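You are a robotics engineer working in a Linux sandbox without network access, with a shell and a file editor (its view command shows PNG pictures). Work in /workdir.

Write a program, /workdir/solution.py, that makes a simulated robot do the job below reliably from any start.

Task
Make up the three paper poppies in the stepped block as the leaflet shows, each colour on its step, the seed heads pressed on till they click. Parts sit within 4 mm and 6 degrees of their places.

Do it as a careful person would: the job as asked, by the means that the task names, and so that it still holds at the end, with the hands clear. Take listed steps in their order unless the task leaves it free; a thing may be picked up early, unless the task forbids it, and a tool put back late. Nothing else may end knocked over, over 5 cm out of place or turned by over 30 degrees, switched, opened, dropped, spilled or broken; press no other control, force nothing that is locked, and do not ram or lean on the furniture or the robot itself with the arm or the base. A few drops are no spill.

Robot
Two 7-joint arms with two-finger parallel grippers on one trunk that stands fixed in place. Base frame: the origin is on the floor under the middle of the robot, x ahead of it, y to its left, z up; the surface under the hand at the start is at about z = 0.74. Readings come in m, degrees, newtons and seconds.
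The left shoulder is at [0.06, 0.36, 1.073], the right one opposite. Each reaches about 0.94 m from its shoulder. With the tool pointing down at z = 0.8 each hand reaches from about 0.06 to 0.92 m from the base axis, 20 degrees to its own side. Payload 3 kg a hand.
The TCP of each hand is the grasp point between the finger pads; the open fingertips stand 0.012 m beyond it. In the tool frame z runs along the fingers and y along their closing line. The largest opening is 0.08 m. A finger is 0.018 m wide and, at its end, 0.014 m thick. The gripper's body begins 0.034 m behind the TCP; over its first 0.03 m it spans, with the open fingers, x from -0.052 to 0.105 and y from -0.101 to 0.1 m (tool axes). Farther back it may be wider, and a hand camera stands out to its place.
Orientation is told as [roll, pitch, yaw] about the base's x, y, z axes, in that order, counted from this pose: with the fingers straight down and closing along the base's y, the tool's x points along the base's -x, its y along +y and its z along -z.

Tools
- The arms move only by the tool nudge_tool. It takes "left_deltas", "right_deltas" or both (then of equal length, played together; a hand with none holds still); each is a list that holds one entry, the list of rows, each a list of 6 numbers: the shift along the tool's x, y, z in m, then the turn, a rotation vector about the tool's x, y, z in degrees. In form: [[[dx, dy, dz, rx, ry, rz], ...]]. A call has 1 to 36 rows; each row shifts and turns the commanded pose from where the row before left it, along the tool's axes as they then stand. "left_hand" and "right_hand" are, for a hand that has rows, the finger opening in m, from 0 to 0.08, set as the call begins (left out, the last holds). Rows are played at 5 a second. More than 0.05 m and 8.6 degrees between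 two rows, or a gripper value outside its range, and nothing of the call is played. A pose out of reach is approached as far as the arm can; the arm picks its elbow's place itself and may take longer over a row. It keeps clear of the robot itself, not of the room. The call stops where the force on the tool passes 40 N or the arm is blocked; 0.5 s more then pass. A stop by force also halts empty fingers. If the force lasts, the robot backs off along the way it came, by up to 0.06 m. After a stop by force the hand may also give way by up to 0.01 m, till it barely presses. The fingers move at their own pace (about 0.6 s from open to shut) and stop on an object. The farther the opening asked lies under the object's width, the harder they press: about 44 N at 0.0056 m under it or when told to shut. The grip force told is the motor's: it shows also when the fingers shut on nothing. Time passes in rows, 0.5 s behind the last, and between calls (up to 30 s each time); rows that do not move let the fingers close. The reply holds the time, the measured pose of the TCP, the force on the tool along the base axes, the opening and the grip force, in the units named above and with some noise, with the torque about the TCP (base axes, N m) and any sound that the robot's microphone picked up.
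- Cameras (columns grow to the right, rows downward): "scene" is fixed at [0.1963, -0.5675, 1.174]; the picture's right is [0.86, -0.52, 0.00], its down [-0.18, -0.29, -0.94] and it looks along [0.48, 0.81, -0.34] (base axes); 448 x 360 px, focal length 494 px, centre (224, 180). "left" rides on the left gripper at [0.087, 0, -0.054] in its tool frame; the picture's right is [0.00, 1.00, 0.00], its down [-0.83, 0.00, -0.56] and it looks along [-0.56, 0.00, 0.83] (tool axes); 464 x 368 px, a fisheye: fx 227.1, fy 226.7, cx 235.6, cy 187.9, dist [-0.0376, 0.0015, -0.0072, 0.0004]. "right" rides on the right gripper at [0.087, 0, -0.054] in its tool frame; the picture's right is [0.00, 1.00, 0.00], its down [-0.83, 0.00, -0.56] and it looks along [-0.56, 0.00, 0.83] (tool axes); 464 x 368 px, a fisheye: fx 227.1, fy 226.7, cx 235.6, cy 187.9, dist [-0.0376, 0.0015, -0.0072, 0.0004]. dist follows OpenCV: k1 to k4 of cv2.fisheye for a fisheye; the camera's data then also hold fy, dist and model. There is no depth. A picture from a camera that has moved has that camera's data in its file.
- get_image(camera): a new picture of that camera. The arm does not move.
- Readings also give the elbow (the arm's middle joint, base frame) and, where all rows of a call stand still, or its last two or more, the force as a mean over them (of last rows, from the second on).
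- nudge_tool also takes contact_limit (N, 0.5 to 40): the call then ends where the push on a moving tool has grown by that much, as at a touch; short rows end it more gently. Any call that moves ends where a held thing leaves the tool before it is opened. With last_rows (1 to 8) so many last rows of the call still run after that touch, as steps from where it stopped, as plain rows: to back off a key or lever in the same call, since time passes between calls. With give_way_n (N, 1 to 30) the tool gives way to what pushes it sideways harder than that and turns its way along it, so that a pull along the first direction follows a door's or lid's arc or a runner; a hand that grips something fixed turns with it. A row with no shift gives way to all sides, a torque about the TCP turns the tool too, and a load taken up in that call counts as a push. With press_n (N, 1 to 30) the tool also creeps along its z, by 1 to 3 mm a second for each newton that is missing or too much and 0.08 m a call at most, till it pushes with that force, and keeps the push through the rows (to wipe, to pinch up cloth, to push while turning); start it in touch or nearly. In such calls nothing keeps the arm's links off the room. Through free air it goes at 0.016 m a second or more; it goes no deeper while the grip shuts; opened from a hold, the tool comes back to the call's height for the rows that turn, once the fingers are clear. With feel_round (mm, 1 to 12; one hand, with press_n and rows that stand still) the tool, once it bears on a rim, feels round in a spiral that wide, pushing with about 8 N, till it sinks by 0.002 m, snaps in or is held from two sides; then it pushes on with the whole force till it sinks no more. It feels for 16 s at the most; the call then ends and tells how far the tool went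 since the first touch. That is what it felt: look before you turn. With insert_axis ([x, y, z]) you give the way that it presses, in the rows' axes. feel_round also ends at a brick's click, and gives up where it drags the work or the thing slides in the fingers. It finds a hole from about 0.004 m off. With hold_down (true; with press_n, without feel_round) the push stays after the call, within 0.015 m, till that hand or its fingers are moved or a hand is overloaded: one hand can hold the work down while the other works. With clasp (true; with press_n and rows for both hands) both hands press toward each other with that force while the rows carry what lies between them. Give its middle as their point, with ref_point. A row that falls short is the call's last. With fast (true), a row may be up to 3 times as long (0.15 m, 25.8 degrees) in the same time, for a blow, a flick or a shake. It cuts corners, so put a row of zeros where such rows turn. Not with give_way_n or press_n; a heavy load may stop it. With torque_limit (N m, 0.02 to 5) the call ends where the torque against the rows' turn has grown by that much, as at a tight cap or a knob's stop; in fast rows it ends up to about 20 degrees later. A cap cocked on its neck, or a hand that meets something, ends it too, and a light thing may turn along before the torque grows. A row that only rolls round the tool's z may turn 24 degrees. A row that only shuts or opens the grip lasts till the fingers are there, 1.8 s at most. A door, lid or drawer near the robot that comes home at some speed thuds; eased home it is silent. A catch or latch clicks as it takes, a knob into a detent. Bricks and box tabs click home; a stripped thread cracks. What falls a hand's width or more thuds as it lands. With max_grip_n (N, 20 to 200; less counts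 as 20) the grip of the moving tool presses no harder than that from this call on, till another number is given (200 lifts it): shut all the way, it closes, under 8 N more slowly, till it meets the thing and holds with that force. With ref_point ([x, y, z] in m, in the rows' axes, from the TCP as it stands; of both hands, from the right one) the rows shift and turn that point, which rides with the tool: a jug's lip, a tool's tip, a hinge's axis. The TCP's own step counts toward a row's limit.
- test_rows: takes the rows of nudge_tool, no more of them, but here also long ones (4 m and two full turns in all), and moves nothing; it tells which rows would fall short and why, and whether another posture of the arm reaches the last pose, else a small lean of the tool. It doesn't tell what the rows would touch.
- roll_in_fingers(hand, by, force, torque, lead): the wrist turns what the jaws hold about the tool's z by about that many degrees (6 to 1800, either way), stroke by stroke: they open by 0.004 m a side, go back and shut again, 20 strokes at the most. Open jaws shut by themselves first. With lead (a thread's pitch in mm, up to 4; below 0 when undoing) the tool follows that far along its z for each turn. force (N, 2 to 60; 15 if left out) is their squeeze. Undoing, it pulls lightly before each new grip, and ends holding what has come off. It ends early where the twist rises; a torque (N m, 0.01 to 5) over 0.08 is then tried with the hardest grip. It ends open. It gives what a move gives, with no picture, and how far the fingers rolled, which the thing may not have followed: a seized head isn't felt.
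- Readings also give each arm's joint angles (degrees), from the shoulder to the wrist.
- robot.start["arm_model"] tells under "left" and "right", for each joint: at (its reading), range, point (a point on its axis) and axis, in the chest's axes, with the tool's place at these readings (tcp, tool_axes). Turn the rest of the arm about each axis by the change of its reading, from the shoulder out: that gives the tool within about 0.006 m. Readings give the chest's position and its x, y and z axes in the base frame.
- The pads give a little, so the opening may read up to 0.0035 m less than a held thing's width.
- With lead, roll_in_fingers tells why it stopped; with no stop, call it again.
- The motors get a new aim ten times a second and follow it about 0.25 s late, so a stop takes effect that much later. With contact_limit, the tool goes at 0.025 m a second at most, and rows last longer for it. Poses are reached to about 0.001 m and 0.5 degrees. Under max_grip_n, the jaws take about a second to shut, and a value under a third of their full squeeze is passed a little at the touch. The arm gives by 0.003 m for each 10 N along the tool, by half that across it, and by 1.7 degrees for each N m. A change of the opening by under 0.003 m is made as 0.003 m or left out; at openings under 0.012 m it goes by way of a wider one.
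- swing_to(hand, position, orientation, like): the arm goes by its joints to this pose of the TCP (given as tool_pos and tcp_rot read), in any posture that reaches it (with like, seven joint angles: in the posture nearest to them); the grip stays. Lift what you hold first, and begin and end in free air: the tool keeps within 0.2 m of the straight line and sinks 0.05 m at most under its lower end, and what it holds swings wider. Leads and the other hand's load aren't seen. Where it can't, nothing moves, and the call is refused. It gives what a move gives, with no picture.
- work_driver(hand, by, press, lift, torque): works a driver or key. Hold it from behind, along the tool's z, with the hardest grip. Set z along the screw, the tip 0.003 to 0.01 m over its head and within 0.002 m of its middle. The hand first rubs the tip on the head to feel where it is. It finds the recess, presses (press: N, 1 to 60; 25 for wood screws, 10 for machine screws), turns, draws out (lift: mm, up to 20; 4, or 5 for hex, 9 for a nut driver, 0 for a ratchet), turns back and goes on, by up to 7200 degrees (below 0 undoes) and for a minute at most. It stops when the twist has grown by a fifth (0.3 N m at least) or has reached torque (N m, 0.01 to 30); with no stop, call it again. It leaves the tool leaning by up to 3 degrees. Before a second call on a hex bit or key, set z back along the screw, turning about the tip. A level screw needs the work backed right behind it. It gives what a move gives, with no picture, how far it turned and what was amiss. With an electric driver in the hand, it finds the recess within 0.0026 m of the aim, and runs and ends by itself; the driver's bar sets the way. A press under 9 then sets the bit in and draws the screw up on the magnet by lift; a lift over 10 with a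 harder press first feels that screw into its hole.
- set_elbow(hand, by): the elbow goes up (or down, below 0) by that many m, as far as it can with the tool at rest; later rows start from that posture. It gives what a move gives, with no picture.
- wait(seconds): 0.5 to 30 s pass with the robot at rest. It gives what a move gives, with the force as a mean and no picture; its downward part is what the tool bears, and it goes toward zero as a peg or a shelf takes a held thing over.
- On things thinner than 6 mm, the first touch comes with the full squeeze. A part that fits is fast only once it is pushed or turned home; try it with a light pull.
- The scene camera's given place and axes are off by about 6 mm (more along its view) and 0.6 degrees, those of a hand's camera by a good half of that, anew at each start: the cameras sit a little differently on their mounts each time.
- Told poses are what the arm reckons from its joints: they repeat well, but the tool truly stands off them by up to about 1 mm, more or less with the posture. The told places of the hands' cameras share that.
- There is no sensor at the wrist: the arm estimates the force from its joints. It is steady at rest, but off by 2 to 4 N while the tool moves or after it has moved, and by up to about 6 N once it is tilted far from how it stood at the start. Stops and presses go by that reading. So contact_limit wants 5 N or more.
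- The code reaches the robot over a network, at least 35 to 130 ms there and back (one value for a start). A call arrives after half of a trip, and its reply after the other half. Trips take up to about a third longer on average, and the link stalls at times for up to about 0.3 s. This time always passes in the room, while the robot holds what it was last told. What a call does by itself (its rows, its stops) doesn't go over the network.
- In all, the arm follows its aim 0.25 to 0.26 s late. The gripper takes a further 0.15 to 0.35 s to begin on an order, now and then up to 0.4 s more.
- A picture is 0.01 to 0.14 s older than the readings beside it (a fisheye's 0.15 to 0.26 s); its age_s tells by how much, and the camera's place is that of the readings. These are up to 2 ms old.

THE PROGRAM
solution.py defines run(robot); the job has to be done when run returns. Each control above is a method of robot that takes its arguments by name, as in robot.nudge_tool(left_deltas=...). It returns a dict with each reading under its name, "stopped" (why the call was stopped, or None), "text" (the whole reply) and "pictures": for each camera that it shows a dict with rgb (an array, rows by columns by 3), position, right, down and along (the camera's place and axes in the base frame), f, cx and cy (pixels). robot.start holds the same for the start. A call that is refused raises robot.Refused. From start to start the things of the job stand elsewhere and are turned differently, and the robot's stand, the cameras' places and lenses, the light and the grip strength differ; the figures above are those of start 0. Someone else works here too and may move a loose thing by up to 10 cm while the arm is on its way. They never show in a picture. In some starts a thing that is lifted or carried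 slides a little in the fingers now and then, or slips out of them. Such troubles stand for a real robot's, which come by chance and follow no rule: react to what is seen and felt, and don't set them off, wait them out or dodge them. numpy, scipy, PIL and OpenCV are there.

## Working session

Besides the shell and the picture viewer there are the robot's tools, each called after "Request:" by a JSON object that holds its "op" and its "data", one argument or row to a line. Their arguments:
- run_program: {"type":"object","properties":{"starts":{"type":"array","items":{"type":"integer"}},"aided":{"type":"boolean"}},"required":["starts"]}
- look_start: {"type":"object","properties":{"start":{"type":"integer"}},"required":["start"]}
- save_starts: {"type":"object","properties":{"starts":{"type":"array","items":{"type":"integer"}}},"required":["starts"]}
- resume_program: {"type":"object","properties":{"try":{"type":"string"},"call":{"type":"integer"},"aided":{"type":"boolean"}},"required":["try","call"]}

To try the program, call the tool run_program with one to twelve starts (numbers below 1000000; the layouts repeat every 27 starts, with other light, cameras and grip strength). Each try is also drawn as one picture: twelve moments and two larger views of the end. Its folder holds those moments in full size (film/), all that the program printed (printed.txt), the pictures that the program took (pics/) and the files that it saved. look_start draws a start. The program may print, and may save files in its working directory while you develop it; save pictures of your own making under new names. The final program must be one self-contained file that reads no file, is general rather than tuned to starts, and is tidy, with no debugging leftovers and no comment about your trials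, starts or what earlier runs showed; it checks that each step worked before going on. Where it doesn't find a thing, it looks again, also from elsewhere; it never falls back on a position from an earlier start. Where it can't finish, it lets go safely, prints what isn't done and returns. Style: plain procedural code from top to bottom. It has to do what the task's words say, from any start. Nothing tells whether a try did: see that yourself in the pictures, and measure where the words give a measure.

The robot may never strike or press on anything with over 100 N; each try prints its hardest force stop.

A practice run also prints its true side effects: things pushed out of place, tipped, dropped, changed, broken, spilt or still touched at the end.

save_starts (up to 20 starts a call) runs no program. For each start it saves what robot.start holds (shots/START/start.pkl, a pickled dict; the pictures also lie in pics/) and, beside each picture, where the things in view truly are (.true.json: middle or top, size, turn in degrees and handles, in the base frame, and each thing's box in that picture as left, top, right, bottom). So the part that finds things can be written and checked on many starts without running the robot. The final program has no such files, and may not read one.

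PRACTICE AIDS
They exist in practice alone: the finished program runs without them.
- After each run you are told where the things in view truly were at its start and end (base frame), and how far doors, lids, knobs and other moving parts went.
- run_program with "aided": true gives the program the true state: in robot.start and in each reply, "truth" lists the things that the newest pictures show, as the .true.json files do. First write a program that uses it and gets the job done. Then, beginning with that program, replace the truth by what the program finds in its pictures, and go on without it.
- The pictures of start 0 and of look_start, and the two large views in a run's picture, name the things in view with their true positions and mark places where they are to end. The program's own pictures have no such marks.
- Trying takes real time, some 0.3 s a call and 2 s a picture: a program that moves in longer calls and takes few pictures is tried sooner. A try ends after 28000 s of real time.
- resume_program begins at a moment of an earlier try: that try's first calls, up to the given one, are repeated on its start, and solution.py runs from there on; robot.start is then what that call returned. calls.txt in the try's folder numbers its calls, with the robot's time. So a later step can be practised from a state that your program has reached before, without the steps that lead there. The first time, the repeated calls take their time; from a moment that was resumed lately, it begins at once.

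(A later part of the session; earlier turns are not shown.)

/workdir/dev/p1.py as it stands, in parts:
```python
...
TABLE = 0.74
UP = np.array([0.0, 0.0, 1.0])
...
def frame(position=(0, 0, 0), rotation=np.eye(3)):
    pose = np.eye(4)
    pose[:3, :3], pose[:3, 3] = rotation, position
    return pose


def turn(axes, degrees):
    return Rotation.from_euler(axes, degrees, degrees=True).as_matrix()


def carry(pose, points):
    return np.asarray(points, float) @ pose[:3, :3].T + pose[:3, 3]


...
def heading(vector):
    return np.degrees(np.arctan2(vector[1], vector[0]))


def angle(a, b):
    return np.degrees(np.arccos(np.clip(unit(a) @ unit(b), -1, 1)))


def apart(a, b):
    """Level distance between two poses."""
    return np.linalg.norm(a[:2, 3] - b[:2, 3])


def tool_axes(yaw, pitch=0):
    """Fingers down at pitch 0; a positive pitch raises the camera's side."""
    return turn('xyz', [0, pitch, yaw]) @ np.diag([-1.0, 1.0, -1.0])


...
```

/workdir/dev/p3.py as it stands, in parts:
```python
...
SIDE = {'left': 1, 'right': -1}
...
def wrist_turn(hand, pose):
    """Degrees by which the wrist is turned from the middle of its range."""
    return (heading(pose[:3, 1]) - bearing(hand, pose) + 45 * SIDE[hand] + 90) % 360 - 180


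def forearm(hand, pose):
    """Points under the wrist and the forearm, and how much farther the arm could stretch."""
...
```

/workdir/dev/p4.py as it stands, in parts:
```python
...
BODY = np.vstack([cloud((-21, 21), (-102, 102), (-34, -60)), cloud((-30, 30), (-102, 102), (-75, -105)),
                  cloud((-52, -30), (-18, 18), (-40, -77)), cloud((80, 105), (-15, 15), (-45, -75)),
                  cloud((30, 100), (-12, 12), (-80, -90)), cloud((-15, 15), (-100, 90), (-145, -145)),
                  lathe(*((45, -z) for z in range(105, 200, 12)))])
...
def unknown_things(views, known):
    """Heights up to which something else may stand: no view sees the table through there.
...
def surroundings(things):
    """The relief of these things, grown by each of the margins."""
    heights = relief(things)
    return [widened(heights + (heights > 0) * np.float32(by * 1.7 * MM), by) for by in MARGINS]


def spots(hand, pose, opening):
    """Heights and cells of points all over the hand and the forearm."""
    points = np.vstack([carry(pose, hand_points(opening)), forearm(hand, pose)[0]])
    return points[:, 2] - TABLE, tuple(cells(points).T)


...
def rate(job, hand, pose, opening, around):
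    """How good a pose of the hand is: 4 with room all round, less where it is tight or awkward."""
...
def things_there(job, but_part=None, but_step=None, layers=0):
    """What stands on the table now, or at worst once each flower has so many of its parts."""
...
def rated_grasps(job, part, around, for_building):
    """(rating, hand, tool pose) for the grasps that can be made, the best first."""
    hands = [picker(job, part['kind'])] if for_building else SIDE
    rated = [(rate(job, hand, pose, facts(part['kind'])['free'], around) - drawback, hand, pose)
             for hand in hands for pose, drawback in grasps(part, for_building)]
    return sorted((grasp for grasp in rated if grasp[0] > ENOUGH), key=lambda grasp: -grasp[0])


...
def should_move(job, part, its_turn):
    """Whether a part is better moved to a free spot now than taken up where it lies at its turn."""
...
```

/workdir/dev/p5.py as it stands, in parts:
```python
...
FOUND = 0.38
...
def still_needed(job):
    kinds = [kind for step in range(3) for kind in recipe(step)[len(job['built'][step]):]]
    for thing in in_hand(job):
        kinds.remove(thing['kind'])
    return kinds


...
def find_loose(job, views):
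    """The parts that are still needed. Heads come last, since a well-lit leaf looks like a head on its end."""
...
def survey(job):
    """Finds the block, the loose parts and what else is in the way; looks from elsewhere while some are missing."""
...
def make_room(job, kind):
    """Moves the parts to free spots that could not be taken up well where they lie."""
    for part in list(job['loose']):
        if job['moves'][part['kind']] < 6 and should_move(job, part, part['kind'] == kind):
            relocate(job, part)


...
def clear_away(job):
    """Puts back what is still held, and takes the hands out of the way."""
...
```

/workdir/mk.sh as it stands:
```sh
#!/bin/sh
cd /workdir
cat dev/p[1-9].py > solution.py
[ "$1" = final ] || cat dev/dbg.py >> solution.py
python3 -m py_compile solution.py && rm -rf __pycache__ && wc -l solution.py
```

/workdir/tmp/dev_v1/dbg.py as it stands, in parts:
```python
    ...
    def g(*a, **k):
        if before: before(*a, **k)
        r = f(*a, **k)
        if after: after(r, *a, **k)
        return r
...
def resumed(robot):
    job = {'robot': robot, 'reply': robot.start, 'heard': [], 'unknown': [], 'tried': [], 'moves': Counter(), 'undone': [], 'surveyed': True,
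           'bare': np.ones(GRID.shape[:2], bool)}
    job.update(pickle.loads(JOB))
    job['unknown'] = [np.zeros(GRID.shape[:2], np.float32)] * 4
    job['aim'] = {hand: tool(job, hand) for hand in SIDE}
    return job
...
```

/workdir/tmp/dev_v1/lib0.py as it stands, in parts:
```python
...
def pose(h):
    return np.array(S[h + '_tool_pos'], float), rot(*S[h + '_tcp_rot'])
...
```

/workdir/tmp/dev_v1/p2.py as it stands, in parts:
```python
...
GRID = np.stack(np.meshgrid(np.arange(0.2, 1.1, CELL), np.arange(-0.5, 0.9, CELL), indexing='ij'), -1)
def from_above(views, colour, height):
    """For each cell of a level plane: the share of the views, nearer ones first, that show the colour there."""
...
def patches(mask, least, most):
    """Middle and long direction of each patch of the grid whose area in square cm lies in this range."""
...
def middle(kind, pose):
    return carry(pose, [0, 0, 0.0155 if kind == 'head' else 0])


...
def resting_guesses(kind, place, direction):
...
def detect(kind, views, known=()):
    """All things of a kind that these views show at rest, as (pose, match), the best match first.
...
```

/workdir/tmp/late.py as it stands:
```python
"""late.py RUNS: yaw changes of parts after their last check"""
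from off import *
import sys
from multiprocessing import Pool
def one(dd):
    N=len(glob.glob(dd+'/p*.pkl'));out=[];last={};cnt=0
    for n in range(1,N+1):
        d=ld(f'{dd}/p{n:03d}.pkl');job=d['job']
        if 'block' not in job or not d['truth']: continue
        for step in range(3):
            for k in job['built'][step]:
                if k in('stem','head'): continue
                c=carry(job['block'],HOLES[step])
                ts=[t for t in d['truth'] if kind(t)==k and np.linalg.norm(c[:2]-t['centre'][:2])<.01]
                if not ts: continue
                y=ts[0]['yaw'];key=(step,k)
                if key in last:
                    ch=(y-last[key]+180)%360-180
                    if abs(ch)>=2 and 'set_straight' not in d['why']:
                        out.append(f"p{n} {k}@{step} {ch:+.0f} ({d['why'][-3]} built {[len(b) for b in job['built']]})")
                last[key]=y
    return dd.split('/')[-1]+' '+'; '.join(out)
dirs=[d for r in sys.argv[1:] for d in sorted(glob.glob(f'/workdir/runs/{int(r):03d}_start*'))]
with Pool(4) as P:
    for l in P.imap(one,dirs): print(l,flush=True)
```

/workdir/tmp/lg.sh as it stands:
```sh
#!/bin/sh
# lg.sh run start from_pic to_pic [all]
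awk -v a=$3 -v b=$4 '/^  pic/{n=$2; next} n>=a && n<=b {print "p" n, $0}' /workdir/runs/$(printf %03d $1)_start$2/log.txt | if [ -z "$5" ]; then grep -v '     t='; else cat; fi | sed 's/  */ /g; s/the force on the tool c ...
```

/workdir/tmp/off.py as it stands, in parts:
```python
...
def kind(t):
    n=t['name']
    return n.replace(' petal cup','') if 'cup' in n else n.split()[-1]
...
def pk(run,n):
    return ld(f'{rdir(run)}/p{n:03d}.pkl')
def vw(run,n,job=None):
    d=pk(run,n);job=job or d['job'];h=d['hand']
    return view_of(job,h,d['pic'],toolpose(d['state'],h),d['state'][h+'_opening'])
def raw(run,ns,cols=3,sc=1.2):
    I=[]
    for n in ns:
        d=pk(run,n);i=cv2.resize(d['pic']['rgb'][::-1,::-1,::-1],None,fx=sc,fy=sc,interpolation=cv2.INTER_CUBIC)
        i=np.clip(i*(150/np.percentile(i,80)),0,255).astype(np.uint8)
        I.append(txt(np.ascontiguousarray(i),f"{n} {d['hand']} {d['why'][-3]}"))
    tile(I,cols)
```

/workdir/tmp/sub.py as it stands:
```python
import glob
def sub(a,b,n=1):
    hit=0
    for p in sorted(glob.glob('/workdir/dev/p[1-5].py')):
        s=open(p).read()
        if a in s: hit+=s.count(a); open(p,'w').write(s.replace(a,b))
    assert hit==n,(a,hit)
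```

```bash
cd /workdir/tmp && cat jb.py && python3 - <<'EOF'
from sub import sub
sub('''    candidates = [[pose] for pose in known] + [resting_guesses(kind, *patch) for patch in patches(shown, least, most)]
''','''    candidates = [[pose] for pose in known] + [resting_guesses(kind, *patch) for patch in patches(shown, least, most)]
    if kind == 'head':
        black = (from_above(views, 'dark', heights[0]) > 0.5) & (GRID[..., 0] > 0.3)
        candidates += [resting_guesses(kind, *patch)[-1:] for patch in patches(black, 1, most)]
''')
sub('''    They are looked for where their colour shows, and at the known poses.
''','''    They are looked for where their colour shows, and at the known poses. A head that stands upside down shows black.
''')
EOF
cat > hd2.py <<'EOF'
"""hd2.py: best false upside-down matches in first surveys"""
from off import *
import sys
from multiprocessing import Pool
cv2.setNumThreads(1)
def one(dd):
    run=(int(dd.split('/')[-1][:3]),int(dd.split('start')[1]))
    try: job=pk(run,12)['job']
    except Exception: return ''
    V=[vw(run,m,job) for m in range(1,12)]
    TR={(t['name'],tuple(np.round(t['centre'],2))):t for m in range(1,12) for t in pk(run,m)['truth']}.values()
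    o=[];g=[]
    for p,q in detect('head',V):
        c=middle('head',p);t=min(TR,key=lambda t:np.linalg.norm(c[:2]-t['centre'][:2]));e=np.linalg.norm(c[:2]-t['centre'][:2])*1000
        st='' if abs(p[2,2])<.9 else 'U' if p[2,2]>0 else 'D'
        if kind(t)=='head' and e<8 and not st: g.append(f'{q:.2f}')
        elif st=='D' and q>.45: o.append(f'[{q:.2f} {kind(t)[:6]} {e:.0f}mm {c[0]:.2f},{c[1]:.2f}]')
    return f'{run[1]} '+' '.join(g+o)
dirs=[d for r in sys.argv[1:] for d in sorted(glob.glob(f'/workdir/runs/{int(r):03d}_start*'))]
with Pool(4) as P:
    for l in P.imap(one,dirs): print(l,flush=True)
EOF
time python3 hd2.py 41 44 50
```

```text
from off import *
def fulljob(run,n,first=1):
    job=pk(run,n)['job']
    V=[vw(run,m,job) for m in range(first,first+11)]
    j0=pk(run,first+11)['job']
    job['unknown']=unknown_things(V,things_there(j0)); job['bare']=from_above(V,'table',0)>0
    job['tried']=[]; job.setdefault('builder','left')
    return job
def mapimg(job,extra=()):
    h=relief(things_there(job)); u=job['unknown'][0]
    im=np.dstack([np.clip(u*900,0,255),np.clip(h*2500,0,255),job['bare']*50]).astype(np.uint8)
    im=np.ascontiguousarray(im[::-1,::-1]); im=cv2.resize(im,None,fx=1.4,fy=1.4,interpolation=cv2.INTER_NEAREST)
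    return im
if __name__=='__main__':
    job=fulljob((20,12),60)
    for p in job['loose']:
        if p['kind']=='collar':
            print(p['pose'][:3,3],heading(p['pose'][:3,0]))
            ar=surroundings(things_there(job,p))
            print([(round(r,1),h,round(heading(q[:3,1])-90)) for r,h,q in rated_grasps(job,p,ar,True)])
            print([(round(r,1),h,round(heading(q[:3,1])-90)) for r,h,q in rated_grasps(job,p,ar,False)][:5])
            around = surroundings(things_there(job, p, 0))
            for r,h,q in rated_grasps(job,p,ar,True):
                held=np.linalg.inv(q)@p['pose']
                for spin in (0,180):
                    P=seat_of(job,'collar',0,'let_go',spin)@np.linalg.inv(held)
                    print('  ',spin,rate(job,'left',P,.028,around),wrist_turn('left',P),forearm('left',P)[1])
    print(job['built'],job['block'][:3,3],heading(job['block'][:3,0]))
    tile([mapimg(job),mapimg(fulljob((20,11),14))],2)
30 0.78 0.67 0.64
39 0.65 0.59 0.57 [0.45 large  359mm 0.59,-0.38]
41 0.72 0.66 0.65 [0.46 stem 368mm 0.70,-0.43]
49 0.68 0.52 0.49
73 0.80 0.78 0.58
75 0.75 0.65 0.65 [0.47 small  318mm 0.70,-0.38] [0.45 head 9mm 0.54,0.09]
77 0.67 0.63 0.55
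78 0.71 0.68 0.63
79 0.66 0.60 0.56
80 0.67 0.64 0.62
85 0.61 0.58 0.57 [0.50 collar 349mm 0.64,-0.33]
86 0.75 0.68 0.64 [0.46 head 361mm 0.70,-0.43]
44 0.71 0.66 0.65
82 0.73 0.67 0.67
83 0.78 0.63 0.53
87 0.79 0.77 0.72
89 0.66 0.58 0.56
90 0.63 0.62 0.56 [0.46 stem 362mm 0.70,-0.43]
91 0.70 0.57 0.52 [0.48 collar 383mm 0.59,-0.33] [0.47 stem 476mm 0.70,-0.44] [0.46 stem 371mm 0.70,-0.33]
92 0.71 0.68 0.49
96 0.64 0.55 0.48 [0.50 collar 348mm 0.59,-0.33] [0.48 collar 336mm 0.70,-0.33]
97 0.69 0.68 0.64
98 0.75 0.65 0.57 [0.51 head 301mm 0.70,-0.38]
99 0.78 0.78 0.68
103 0.80 0.68 0.66
112 0.63 0.59 0.49 [0.51 head 333mm 0.75,-0.33]
113 0.70 0.49 0.39
115 0.63 0.55 0.45
121 0.76 0.67 0.56
122 0.74 0.64 0.63
123 0.76 0.76 0.55 [0.50 collar 347mm 0.59,-0.33] [0.45 collar 336mm 0.70,-0.33]
126 0.72 0.66 0.59
127 0.81 0.65 0.58
128 0.72 0.66 0.64
129 0.78 0.73 0.54
131 0.72 0.66 0.58 [0.48 large  404mm 0.59,-0.38]
real	1m12.656s
user	2m19.907s
sys	0m1.277s
```

```bash
cd /workdir/tmp && python3 - <<'EOF'
from sub import sub
sub('''            if match > FOUND and not on_leaf and all(apart(pose, other) > 0.015 for other in found):
''','''            needs = 0.65 if pose[2, 2] < -0.9 else FOUND
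            if match > needs and not on_leaf and all(apart(pose, other) > 0.015 for other in found):
''')
sub('''    """The parts that are still needed. Heads come last, since a well-lit leaf looks like a head on its end."""
''','''    """The parts that are still needed.

    Heads come last, since a well-lit leaf looks like a head on its end; one upside down looks like any dark hole,
    so it has to match better.
    """
''')
EOF
cat > t122c.py <<'EOF'
from jb import *
run=(50,122)
job=pk(run,68)['job']; job['tried']=[]
V=[vw(run,n,job) for n in range(35,46)]
job['loose']=pk(run,35)['job']['loose']
job['loose']=find_loose(job,V)
print(len(job['loose']),len(still_needed(job)))
job['unknown']=unknown_things(V,things_there(job)); job['bare']=from_above(V,'table',0)>0
for p in job['loose']:
    if p['kind']=='head':
        print(middle('head',p['pose']),p['pose'][2,2],should_move(job,p,False))
        for L in (0,5):
            print([(round(r,1),h,round(heading(q[:3,1])-90),round(angle(q[:3,2],-UP))) for r,h,q in rated_grasps(job,p,surroundings(things_there(job,p,layers=L)),False)][:6])
for r in (34,35):
  try:
    job=pk(r,12)['job'];V=[vw(r,n,job) for n in range(1,12)]
    print([(np.round(middle('head',p)[:2],3).tolist(),round(p[2,2]),round(q,2)) for p,q in detect('head',V) if q>.45])
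  except Exception as e: print(e)
EOF
python3 t122c.py
```

```text
12 12
[ 0.84 -0.02  0.76] -1.0 False
[]
[]
[0.55 0.15 0.75] -1.0518338674749998e-13 False
[(np.float64(2.2), 'right', -190, 26), (np.float64(2.1), 'right', -190, 30), (np.float64(2.0), 'right', -190, 34), (np.float64(2.0), 'left', -10, 0), (np.float64(1.9), 'right', -190, 38), (np.float64(1.9), 'right', 30, 0)]
[(np.float64(2.0), 'right', -190, 34), (np.float64(2.0), 'left', -10, 0), (np.float64(1.9), 'right', -190, 38), (np.float64(1.9), 'right', 30, 0), (np.float64(1.9), 'left', 10, 0), (np.float64(1.9), 'right', 10, 0)]
[ 0.37 -0.06  0.75] 8.397652820492916e-14 False
[(np.float64(4.0), 'right', 62, 0), (np.float64(4.0), 'right', -238, 0), (np.float64(4.0), 'right', 52, 0), (np.float64(4.0), 'left', -118, 0), (np.float64(4.0), 'left', -128, 0), (np.float64(4.0), 'left', -138, 0)]
[(np.float64(4.0), 'right', 62, 0), (np.float64(4.0), 'right', -238, 0), (np.float64(4.0), 'right', 52, 0), (np.float64(4.0), 'left', -118, 0), (np.float64(4.0), 'left', -128, 0), (np.float64(4.0), 'left', -138, 0)]
[([0.427, -0.034], -1, np.float64(0.95)), ([0.426, -0.034], -1, np.float64(0.94)), ([0.805, -0.133], 0, np.float64(0.72)), ([0.513, -0.054], 1, np.float64(0.71)), ([0.408, 0.342], 1, np.float64(0.57)), ([0.398, 0.29], 1, np.float64(0.49)), ([0.809, -0.137], -1, np.float64(0.48)), ([0.498, 0.126], 1, np.float64(0.47)), ([0.702, -0.428], -1, np.float64(0.47)), ([0.375, 0.09], 1, np.float64(0.45)), ([0.406, 0.338], 1, np.float64(0.45))]
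[([0.427, -0.035], -1, np.float64(0.89)), ([0.427, -0.035], -1, np.float64(0.89)), ([0.805, -0.133], 0, np.float64(0.74)), ([0.513, -0.053], 1, np.float64(0.71)), ([0.377, 0.058], 1, np.float64(0.55)), ([0.409, 0.342], 1, np.float64(0.51)), ([0.498, 0.125], 1, np.float64(0.49)), ([0.398, 0.29], 1, np.float64(0.47)), ([0.408, 0.342], 1, np.float64(0.47)), ([0.809, -0.137], -1, np.float64(0.46)), ([0.546, 0.157], 1, np.float64(0.45))]
```

```bash
cd /workdir/tmp && cat > t122d.py <<'EOF'
from jb import *
run=(50,122)
job=pk(run,68)['job']; job['tried']=[]
V=[vw(run,n,job) for n in range(35,46)]
job['loose']=pk(run,35)['job']['loose']
job['loose']=find_loose(job,V)
job['unknown']=unknown_things(V,things_there(job)); job['bare']=from_above(V,'table',0)>0
p=[p for p in job['loose'] if p['kind']=='head'][0]
print(job['fixtures'][0]['pose'][:3,3],heading(job['fixtures'][0]['pose'][:3,0]))
ar=surroundings(things_there(job,p))
pt=middle('head',p['pose'])
for up in (0,.006):
 for pitch in (-45,-38,-30,-22,0,12,22,26,30,34,38,45):
  o=[]
  for hand in SIDE:
   for yaw in range(0,360,15):
    P=frame(pt+UP*up,tool_axes(yaw,pitch))@frame([0,0,-.005])
    sl=forearm(hand,P)[1];tw=wrist_turn(hand,P)
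    if sl<.002 or abs(tw)>150: continue
    h,at=spots(hand,P,.044)
    r=rate(job,hand,P,.044,ar)
    o.append(f"{hand[0]}{yaw}:"+(f'{r:.1f}' if r>-99 else 'T' if carry(P,BODY)[:,2].min()<TABLE+.005 else f'x{(ar[0][at]-h).max()*1000:.0f}'))
  print(up,pitch,' '.join(o))
raw(run,[39,44,45,66,33,34])
EOF
python3 t122d.py
```

```text
[ 0.77 -0.01  0.74] 89.17409435817561
0 -45 l0:T l15:T l300:T l315:T l330:T l345:T r0:T r15:T r30:T r45:T r60:T r75:T r330:T r345:T
0 -38 l0:T l300:T l315:T l330:T l345:T r0:T r15:T r30:T r45:T r60:T r345:T
0 -30 l315:x21 l330:x21 l345:x13 r0:x13 r15:x17 r30:x21 r45:x21 r60:x9 r345:x13
0 -22 r0:-0.5 r15:x2 r30:x5 r45:x5
0 0 
0 12 
0 22 r180:1.2 r195:1.5 r210:0.2
0 26 r165:0.3 r180:1.7 r195:0.6 r210:0.3
0 30 l150:-2.2 l165:-1.1 r165:-0.6 r180:-0.3 r195:-0.4 r210:-0.8
0 34 l150:x4 l165:x4 l180:x4 r165:x4 r180:x4 r195:x4 r210:x4
0 38 l150:x9 l165:x9 l180:x9 r165:x9 r180:x9 r195:x9 r210:x9
0 45 l150:x17 l165:x17 l180:x17 l195:x17 r150:x17 r165:x17 r180:x17 r195:x17 r210:x17
0.006 -45 l0:T l15:T l300:T l315:T l330:T l345:T r0:T r15:T r30:T r45:T r60:T r75:T r330:T r345:T
0.006 -38 l0:T l300:T l315:T l330:T l345:T r0:T r15:T r30:T r45:T r60:T r75:T r345:T
0.006 -30 l315:x15 l330:x15 l345:x7 r0:x7 r15:x11 r30:x15 r45:x15 r60:x3 r345:x7
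0.006 -22 r0:0.7 r15:1.0 r30:0.0 r45:-0.5
0.006 0 
0.006 12 
0.006 22 r180:2.4 r195:1.5 r210:0.3
0.006 26 r165:0.9 r180:2.7 r195:1.6 r210:0.3
0.006 30 l150:-0.9 l165:1.1 r165:1.5 r180:1.7 r195:1.6 r210:0.3
0.006 34 l150:-0.6 l165:0.3 l180:0.3 r165:0.6 r180:0.7 r195:0.4 r210:0.1
0.006 38 l150:x3 l165:x3 l180:x3 r165:x3 r180:x3 r195:x3 r210:x3
0.006 45 l150:x11 l165:x11 l180:x11 l195:x11 r150:x11 r165:x11 r180:x11 r195:x11 r210:x11
```

View /workdir/tmp/z.png

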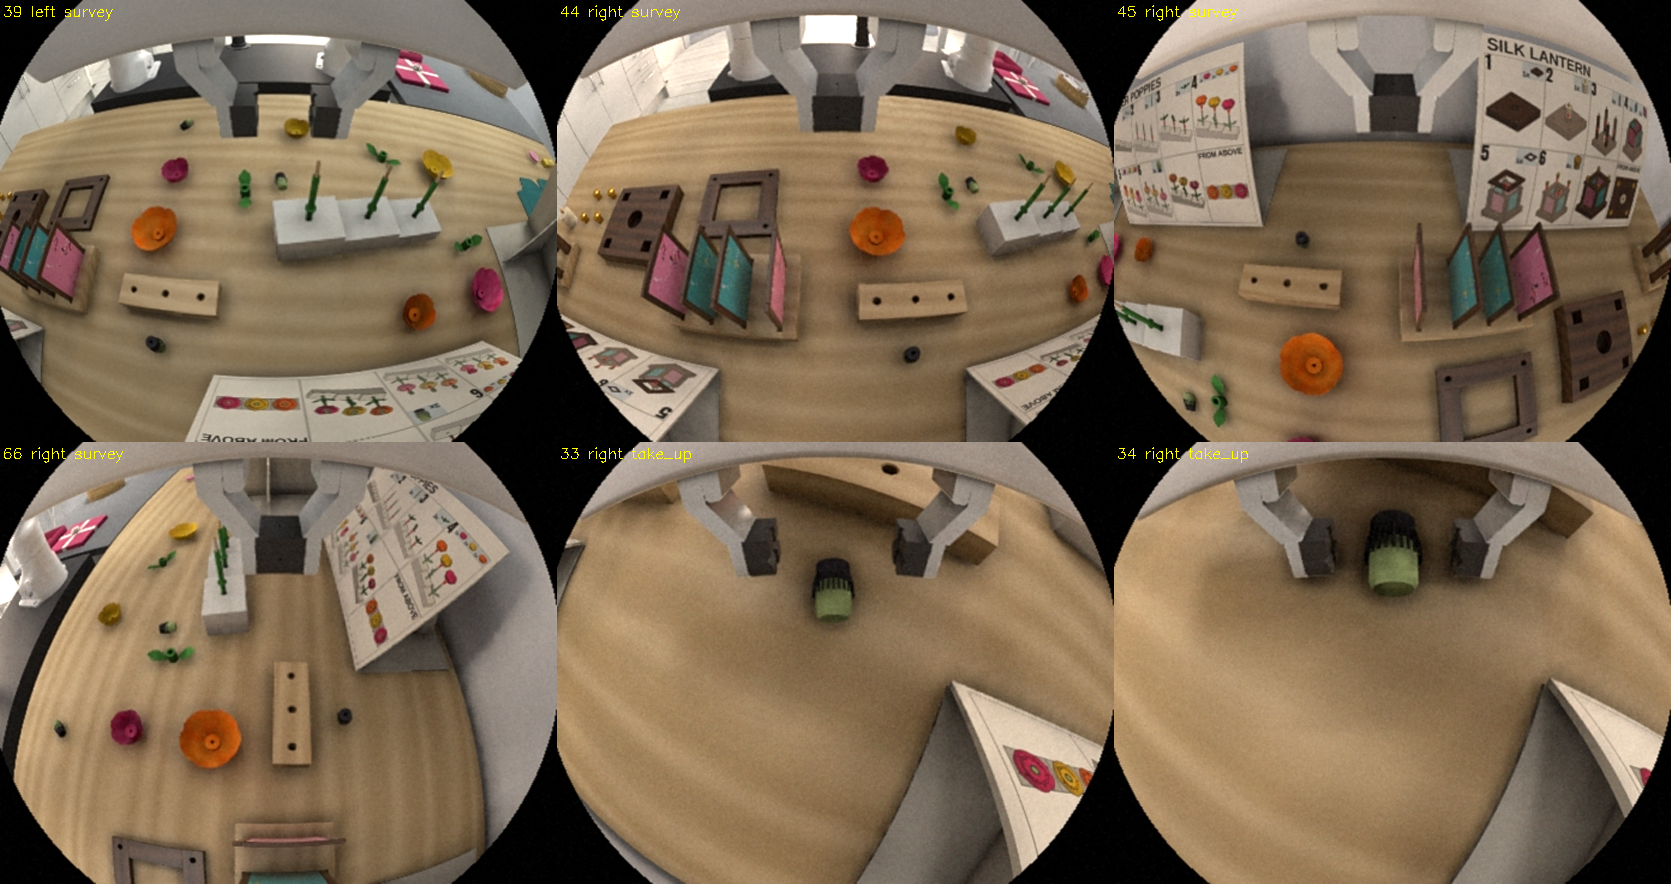

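```bash
cd /workdir/tmp && python3 - <<'EOF'
from sub import sub
sub("yaws, pitches, leans = np.arange(0, 360, 15), pitches[-3:], (0,)","yaws, pitches, leans = np.arange(0, 360, 15), (22, 26, 30, 34, 38, 45), (0,)")
sub("rotation=turn('y', -55)","rotation=turn('y', -50)")
EOF
cat mkexp.sh callof.sh; cat ../dev/e24.py | head -30; ./callof.sh 50 122 35; grep -n -m3 -B1 -A2 "left the tool" ../runs/050_start122/calls.txt | cut -c1-200
```

```text
#!/bin/sh
# mkexp.sh eNN run start pic : experiment with the job of that picture built in
cd /workdir
cat dev/p[1-9].py dev/dbg.py > solution.py
python3 - >> solution.py <<PY
import pickle,glob
d=pickle.load(open(glob.glob('runs/%03d_start%d'%($2,$3))[0]+'/p%03d.pkl'%$4,'rb'))
print(); print('JOB =',repr(pickle.dumps(d['job'])))
PY
cat dev/$1.py >> solution.py
python3 -m py_compile solution.py && rm -rf __pycache__
#!/bin/sh
grep get_image /workdir/runs/$(printf %03d $1)_start$2/calls.txt | sed -n ${3}p | cut -d' ' -f1
def run(robot):
    job = {'robot': robot, 'reply': robot.start, 'heard': [], 'mount': {}, 'wood': {}, 'surveyed': False,
           'loose': [], 'fixtures': [], 'unknown': [], 'tried': [], 'held': None, 'moves': Counter(),
           'built': [[], [], []], 'undone': []}
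    job['aim'] = {hand: tool(job, hand) for hand in SIDE}
    rng = np.random.default_rng(int(robot.start['left_tool_pos'][0] * 1e4))
    for k in range(12):
        try:
            if not job['surveyed']: survey(job)
            part = min((p for p in job['loose'] if p['kind'] == 'head'), key=lambda p: p['pose'][0, 3])
            G = [g for g in rated_grasps(job, part, surroundings(things_there(job, part)), False) if abs(g[2][2, 1]) > .05 and g[0] > -1
                 and (abs(g[2][:3, 1] @ part['pose'][:3, 2]) > .7) == bool(k % 3)]
            if not G: continue
            g = G[rng.integers(len(G))]
            tag = f"end={bool(k % 3)} dot {g[2][:3, 1] @ part['pose'][:3, 2]:.2f} pitch {angle(g[2][:3, 2], -UP):.0f}"
            take_up(job, part, [g], False)
            w = opening_of(job, g[1])
            set_down(job)
            print('ok', tag, w)
        except Trouble as t:
            print('FAIL', tag, t); recover(job)
    clear_away(job)
127
```

```bash
cd /workdir && sed -n 124,130p runs/050_start122/calls.txt | cut -c1-150; cat > dev/e25.py <<'EOF'
def run(robot):
    job = resumed(robot)
    job['held'] = None; job['surveyed'] = False
    try:
        survey(job)
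        make_room(job, 'collar')
        make_room(job, 'collar')
    except Trouble as t:
        print('FAIL', t)
    print([(p['kind'], np.round(p['pose'][:3, 3], 3).tolist(), round(p['pose'][2, 2], 1)) for p in job['loose'] if p['kind'] == 'head'])
    clear_away(job)
EOF
tmp/mkexp.sh e25 50 122 35
```

```text
124 202.2 s nudge_tool
125 208.9 s nudge_tool
126 210.9 s nudge_tool
127 210.9 s get_image
128 213.1 s nudge_tool
129 213.1 s get_image
130 215.7 s nudge_tool
```

Request:
{"op": "resume_program", "data": {
  "try": "050_start122",
  "call": 127,
  "aided": true
}}

```text
start 122: the program ran to its end; ended at 309 s after 51 calls; force stops 0; side effects: none; picture: runs/051_start122/film.png
truly, at the start (base frame, m): stepped block middle [0.653, 0.278, 0.767], turned 96.0 degrees; poppy stem middle [0.772, 0.039, 0.814], turned -91.0 degrees; leaf collar middle [0.691, 0.49, 0.751], turned 101.0 degrees; large orange petal cup middle [0.663, -0.054, 0.754], turned -90.0 degrees; small orange petal cup middle [0.803, 0.344, 0.753], turned 48.0 degrees; poppy stem middle [0.771, -0.013, 0.814], turned -91.0 degrees; leaf collar middle [0.482, 0.358, 0.751], turned -131.0 degrees; large yellow petal cup middle [0.505, 0.485, 0.754], turned -30.0 degrees; small yellow petal cup middle [0.414, 0.184, 0.753], turned -63.0 degrees; poppy stem middle [0.77, -0.065, 0.814], turned -91.0 degrees; leaf collar middle [0.579, 0.087, 0.751], turned -175.0 degrees; large pink petal cup middle [0.789, 0.499, 0.754], turned -17.0 degrees; small pink petal cup middle [0.533, -0.048, 0.753], turned -34.0 degrees; seed head middle [0.556, 0.149, 0.749], turned 10.0 degrees; seed head middle [0.855, -0.016, 0.749], turned 22.0 degrees; seed head middle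 [0.374, -0.064, 0.749], turned 143.0 degrees
truly, at the end (base frame, m): stepped block middle [0.653, 0.278, 0.767], turned 96.0 degrees; poppy stem middle [0.642, 0.371, 0.815], turned -54.0 degrees; leaf collar middle [0.691, 0.49, 0.751], turned 101.0 degrees; large orange petal cup middle [0.663, -0.054, 0.754], turned -90.0 degrees; small orange petal cup middle [0.803, 0.344, 0.753], turned 48.0 degrees; poppy stem middle [0.652, 0.278, 0.827], turned -70.0 degrees; leaf collar middle [0.482, 0.358, 0.751], turned -131.0 degrees; large yellow petal cup middle [0.505, 0.485, 0.754], turned -30.0 degrees; small yellow petal cup middle [0.414, 0.184, 0.753], turned -63.0 degrees; poppy stem middle [0.663, 0.185, 0.839], turned -99.0 degrees; leaf collar middle [0.579, 0.087, 0.751], turned -175.0 degrees; large pink petal cup middle [0.789, 0.499, 0.754], turned -17.0 degrees; small pink petal cup middle [0.533, -0.048, 0.753], turned -34.0 degrees; seed head middle [0.556, 0.149, 0.749], turned 10.0 degrees; seed head middle [0.424, 0.044, 0.749], turned 116.0 degrees; seed head middle [0.374, -0.064, 0.749], turned 143.0 degrees
FAIL the head is not where it was
[('head', [0.54, 0.146, 0.749], np.float64(-0.0)), ('head', [0.386, -0.073, 0.749], np.float64(0.0)), ('head', [0.43, 0.046, 0.766], np.float64(-0.6))]
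```

```bash
cd /workdir && tmp/lg.sh 51 122 11 20 all; cd tmp; python3 - <<'EOF'
from off import *
raw((51,122),[12,13,14])
for n in (12,13,14): print([(t['centre'],t['tilt'],t['yaw']) for t in pk((51,122),n)['truth'] if kind(t)=='head'])
EOF
```

```text
p11 SURVEYED 12 of 12 [array([ 5.7, 4.5, -4.5]), array([-0.8, 2.2, 3.2])]
p11 TAKE head at [843.8 -21.7 771. ] build=False [(1.7, 'r', -180, 26), (1.5, 'r', -165, 22), (1.3, 'r', -180, 22)]
p11 t=274 r n=32 move [ 842. -23.6 1029.3] [-0.2, 26.0, -150.1] F [-0.4, -0.9, -0.4] op 0.0435 
p11 t=277 r n=9 move [841.5 -23.3 798.9] [-0.2, 25.9, -150.2] F [0.6, 0.3, -0.6] op 0.0435 
p12 close head v1 m0.71 moved [ 0.1 -1.3 0.1] est-true [-0.1 -1. -0.5] tilt 180.0/170 yaw 43/-2.0
p12 t=278 r n=2 move [841.6 -24.9 794.1] [-0.2, 26.0, -150.2] F [-0.2, -2.3, -0.4] op 0.0435 
p12 t=281 r n=10 feel_to [842.1 -24.1 760.3] [-0.2, 26.0, -150.2] F [-1.0, 0.0, 0.6] op 0.0435 
p12 feel short [ 0.1 -0. 0.3]
p13 close head v2 m0.55 moved [-0.1 0.1 0.1] est-true [-0.3 -0.9 -0.4] tilt 180.0/170 yaw 105/-2.0
p13 t=282 r n=2 move [842.1 -24.1 760.5] [0.3, 26.1, -149.9] F [-0.6, -0.2, 0.5] op 0.0435 
p13 t=285 r n=7 set_fingers [842.1 -24.1 760.5] [0.3, 26.1, -149.9] F [-0.7, -0.1, 0.5] op 0.0173 
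p13 t=287 r n=6 move [842.1 -24.1 800.5] [0.3, 26.1, -149.9] F [0.4, -1.4, 0.3] op 0.0173 
p13 DOWN head
p13 t=294 r n=36 move [ 437.8 50.7 1029.6] [0.3, -23.8, 30.3] F [0.1, -0.7, 0.5] op 0.0173 
p13 t=297 r n=9 move [438.3 50.8 790. ] [0.3, -23.8, 29.9] F [-1.3, -1.5, -0.2] op 0.0173 
p13 t=299 r n=9 feel_to [438.1 50.8 762.9] [0.3, -23.8, 29.9] F [-0.7, -0.7, 1.5] op 0.0171 stopped in row 9 (right hand): TOUCH
p13 feel short [ 0.3 -0.2 1.6]
p13 t=302 r n=7 set_fingers [438.1 50.8 762.9] [0.3, -23.8, 29.9] F [-0.7, -0.7, 1.5] op 0.0441 
p13 t=303 r n=4 move [438.2 50.6 805.4] [0.3, -23.8, 29.9] F [-0.1, -0.9, -1.0] op 0.0441 
p14 TROUBLE the head is not where it was match 0.10465116279069768
p14 t=308 r n=19 move [ 418.8 -499.9 1049.7] [0.3, -0.2, 0.1] F [-0.4, 1.5, -1.6] op 0.0441 
[([0.556, 0.149, 0.749], 90, 10.0), ([0.844, -0.022, 0.756], 170, -2.0), ([0.374, -0.064, 0.749], 90, 143.0)]
[([0.556, 0.149, 0.749], 90, 10.0), ([0.844, -0.022, 0.756], 170, -2.0), ([0.374, -0.064, 0.749], 90, 143.0)]
[([0.556, 0.149, 0.749], 90, 10.0), ([0.424, 0.044, 0.749], 90, 116.0), ([0.374, -0.064, 0.749], 90, 143.0)]
```

View /workdir/tmp/z.png

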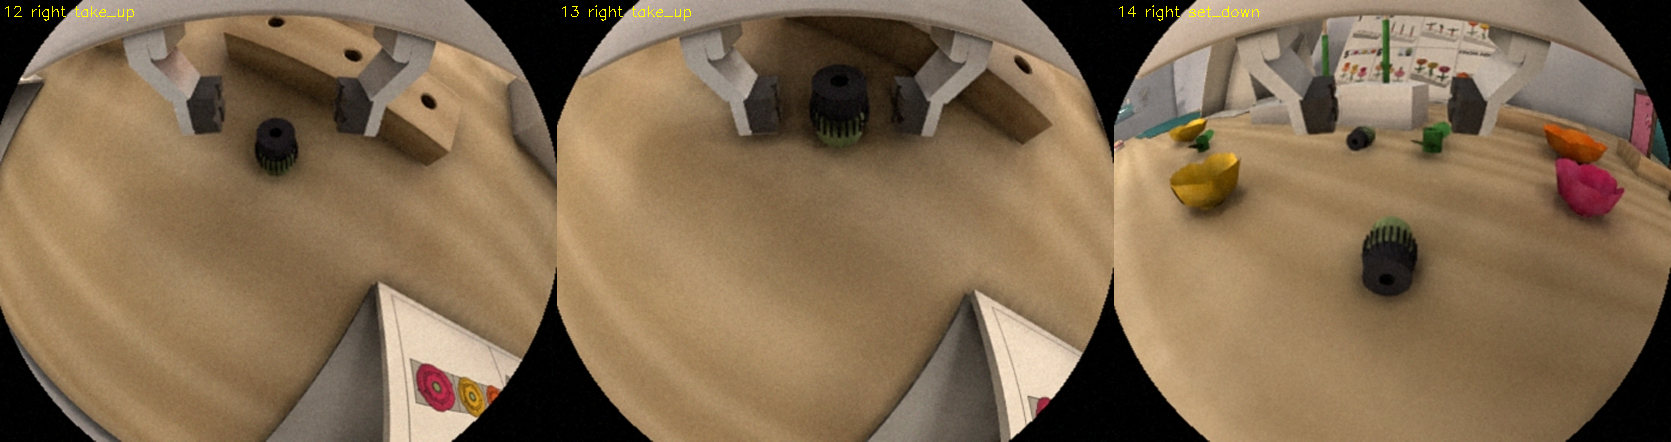

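```bash
cd /workdir && ./mk.sh && df -h /workdir | tail -1 && cat tmp/res.py
```

```text
1455 solution.py
/dev/vda        252G   11G   71G  14% /
"""summary of a run: python3 res.py RUN"""
import sys,glob,re,os,pickle
import numpy as np
run=int(sys.argv[1])
for d in sorted(glob.glob(f'/workdir/runs/{run:03d}_start*'),key=lambda d:int(d.split('start')[1])):
    L=open(d+'/log.txt').read().splitlines() if os.path.exists(d+'/log.txt') else []
    print('==',os.path.basename(d),'|',' / '.join(open(d+'/printed.txt').read().splitlines())[:600], '| moves',sum(l.startswith('DOWN') for l in L), 'retries',sum(1 for l in L if l.startswith('  feel short') and float(re.findall(r'-?[\d.]+',l)[2])>3))
    n=0
    for l in L:
        m=re.match(r'  pic (\d+)',l)
        if m:n=int(m.group(1))
        if 'thud' in l or 'crack' in l or ('left the' in l) or 'slipp' in l: print('   p%d'%n,l.strip()[:230])
        if l.startswith('TROUBLE'): print('   p%d'%n,l[:120])
        if l.startswith('  hold'):
            m=re.search(r'm([\d.]+) at \[(.*?)\] change \[(.*?)\] ([\d.]+)deg',l)
            if np.linalg.norm(np.fromstring(m.group(3),sep=' '))>2.3 or float(m.group(4))>2.5 or float(m.group(1))<.42: print('   p%d'%n,l[:150])
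```

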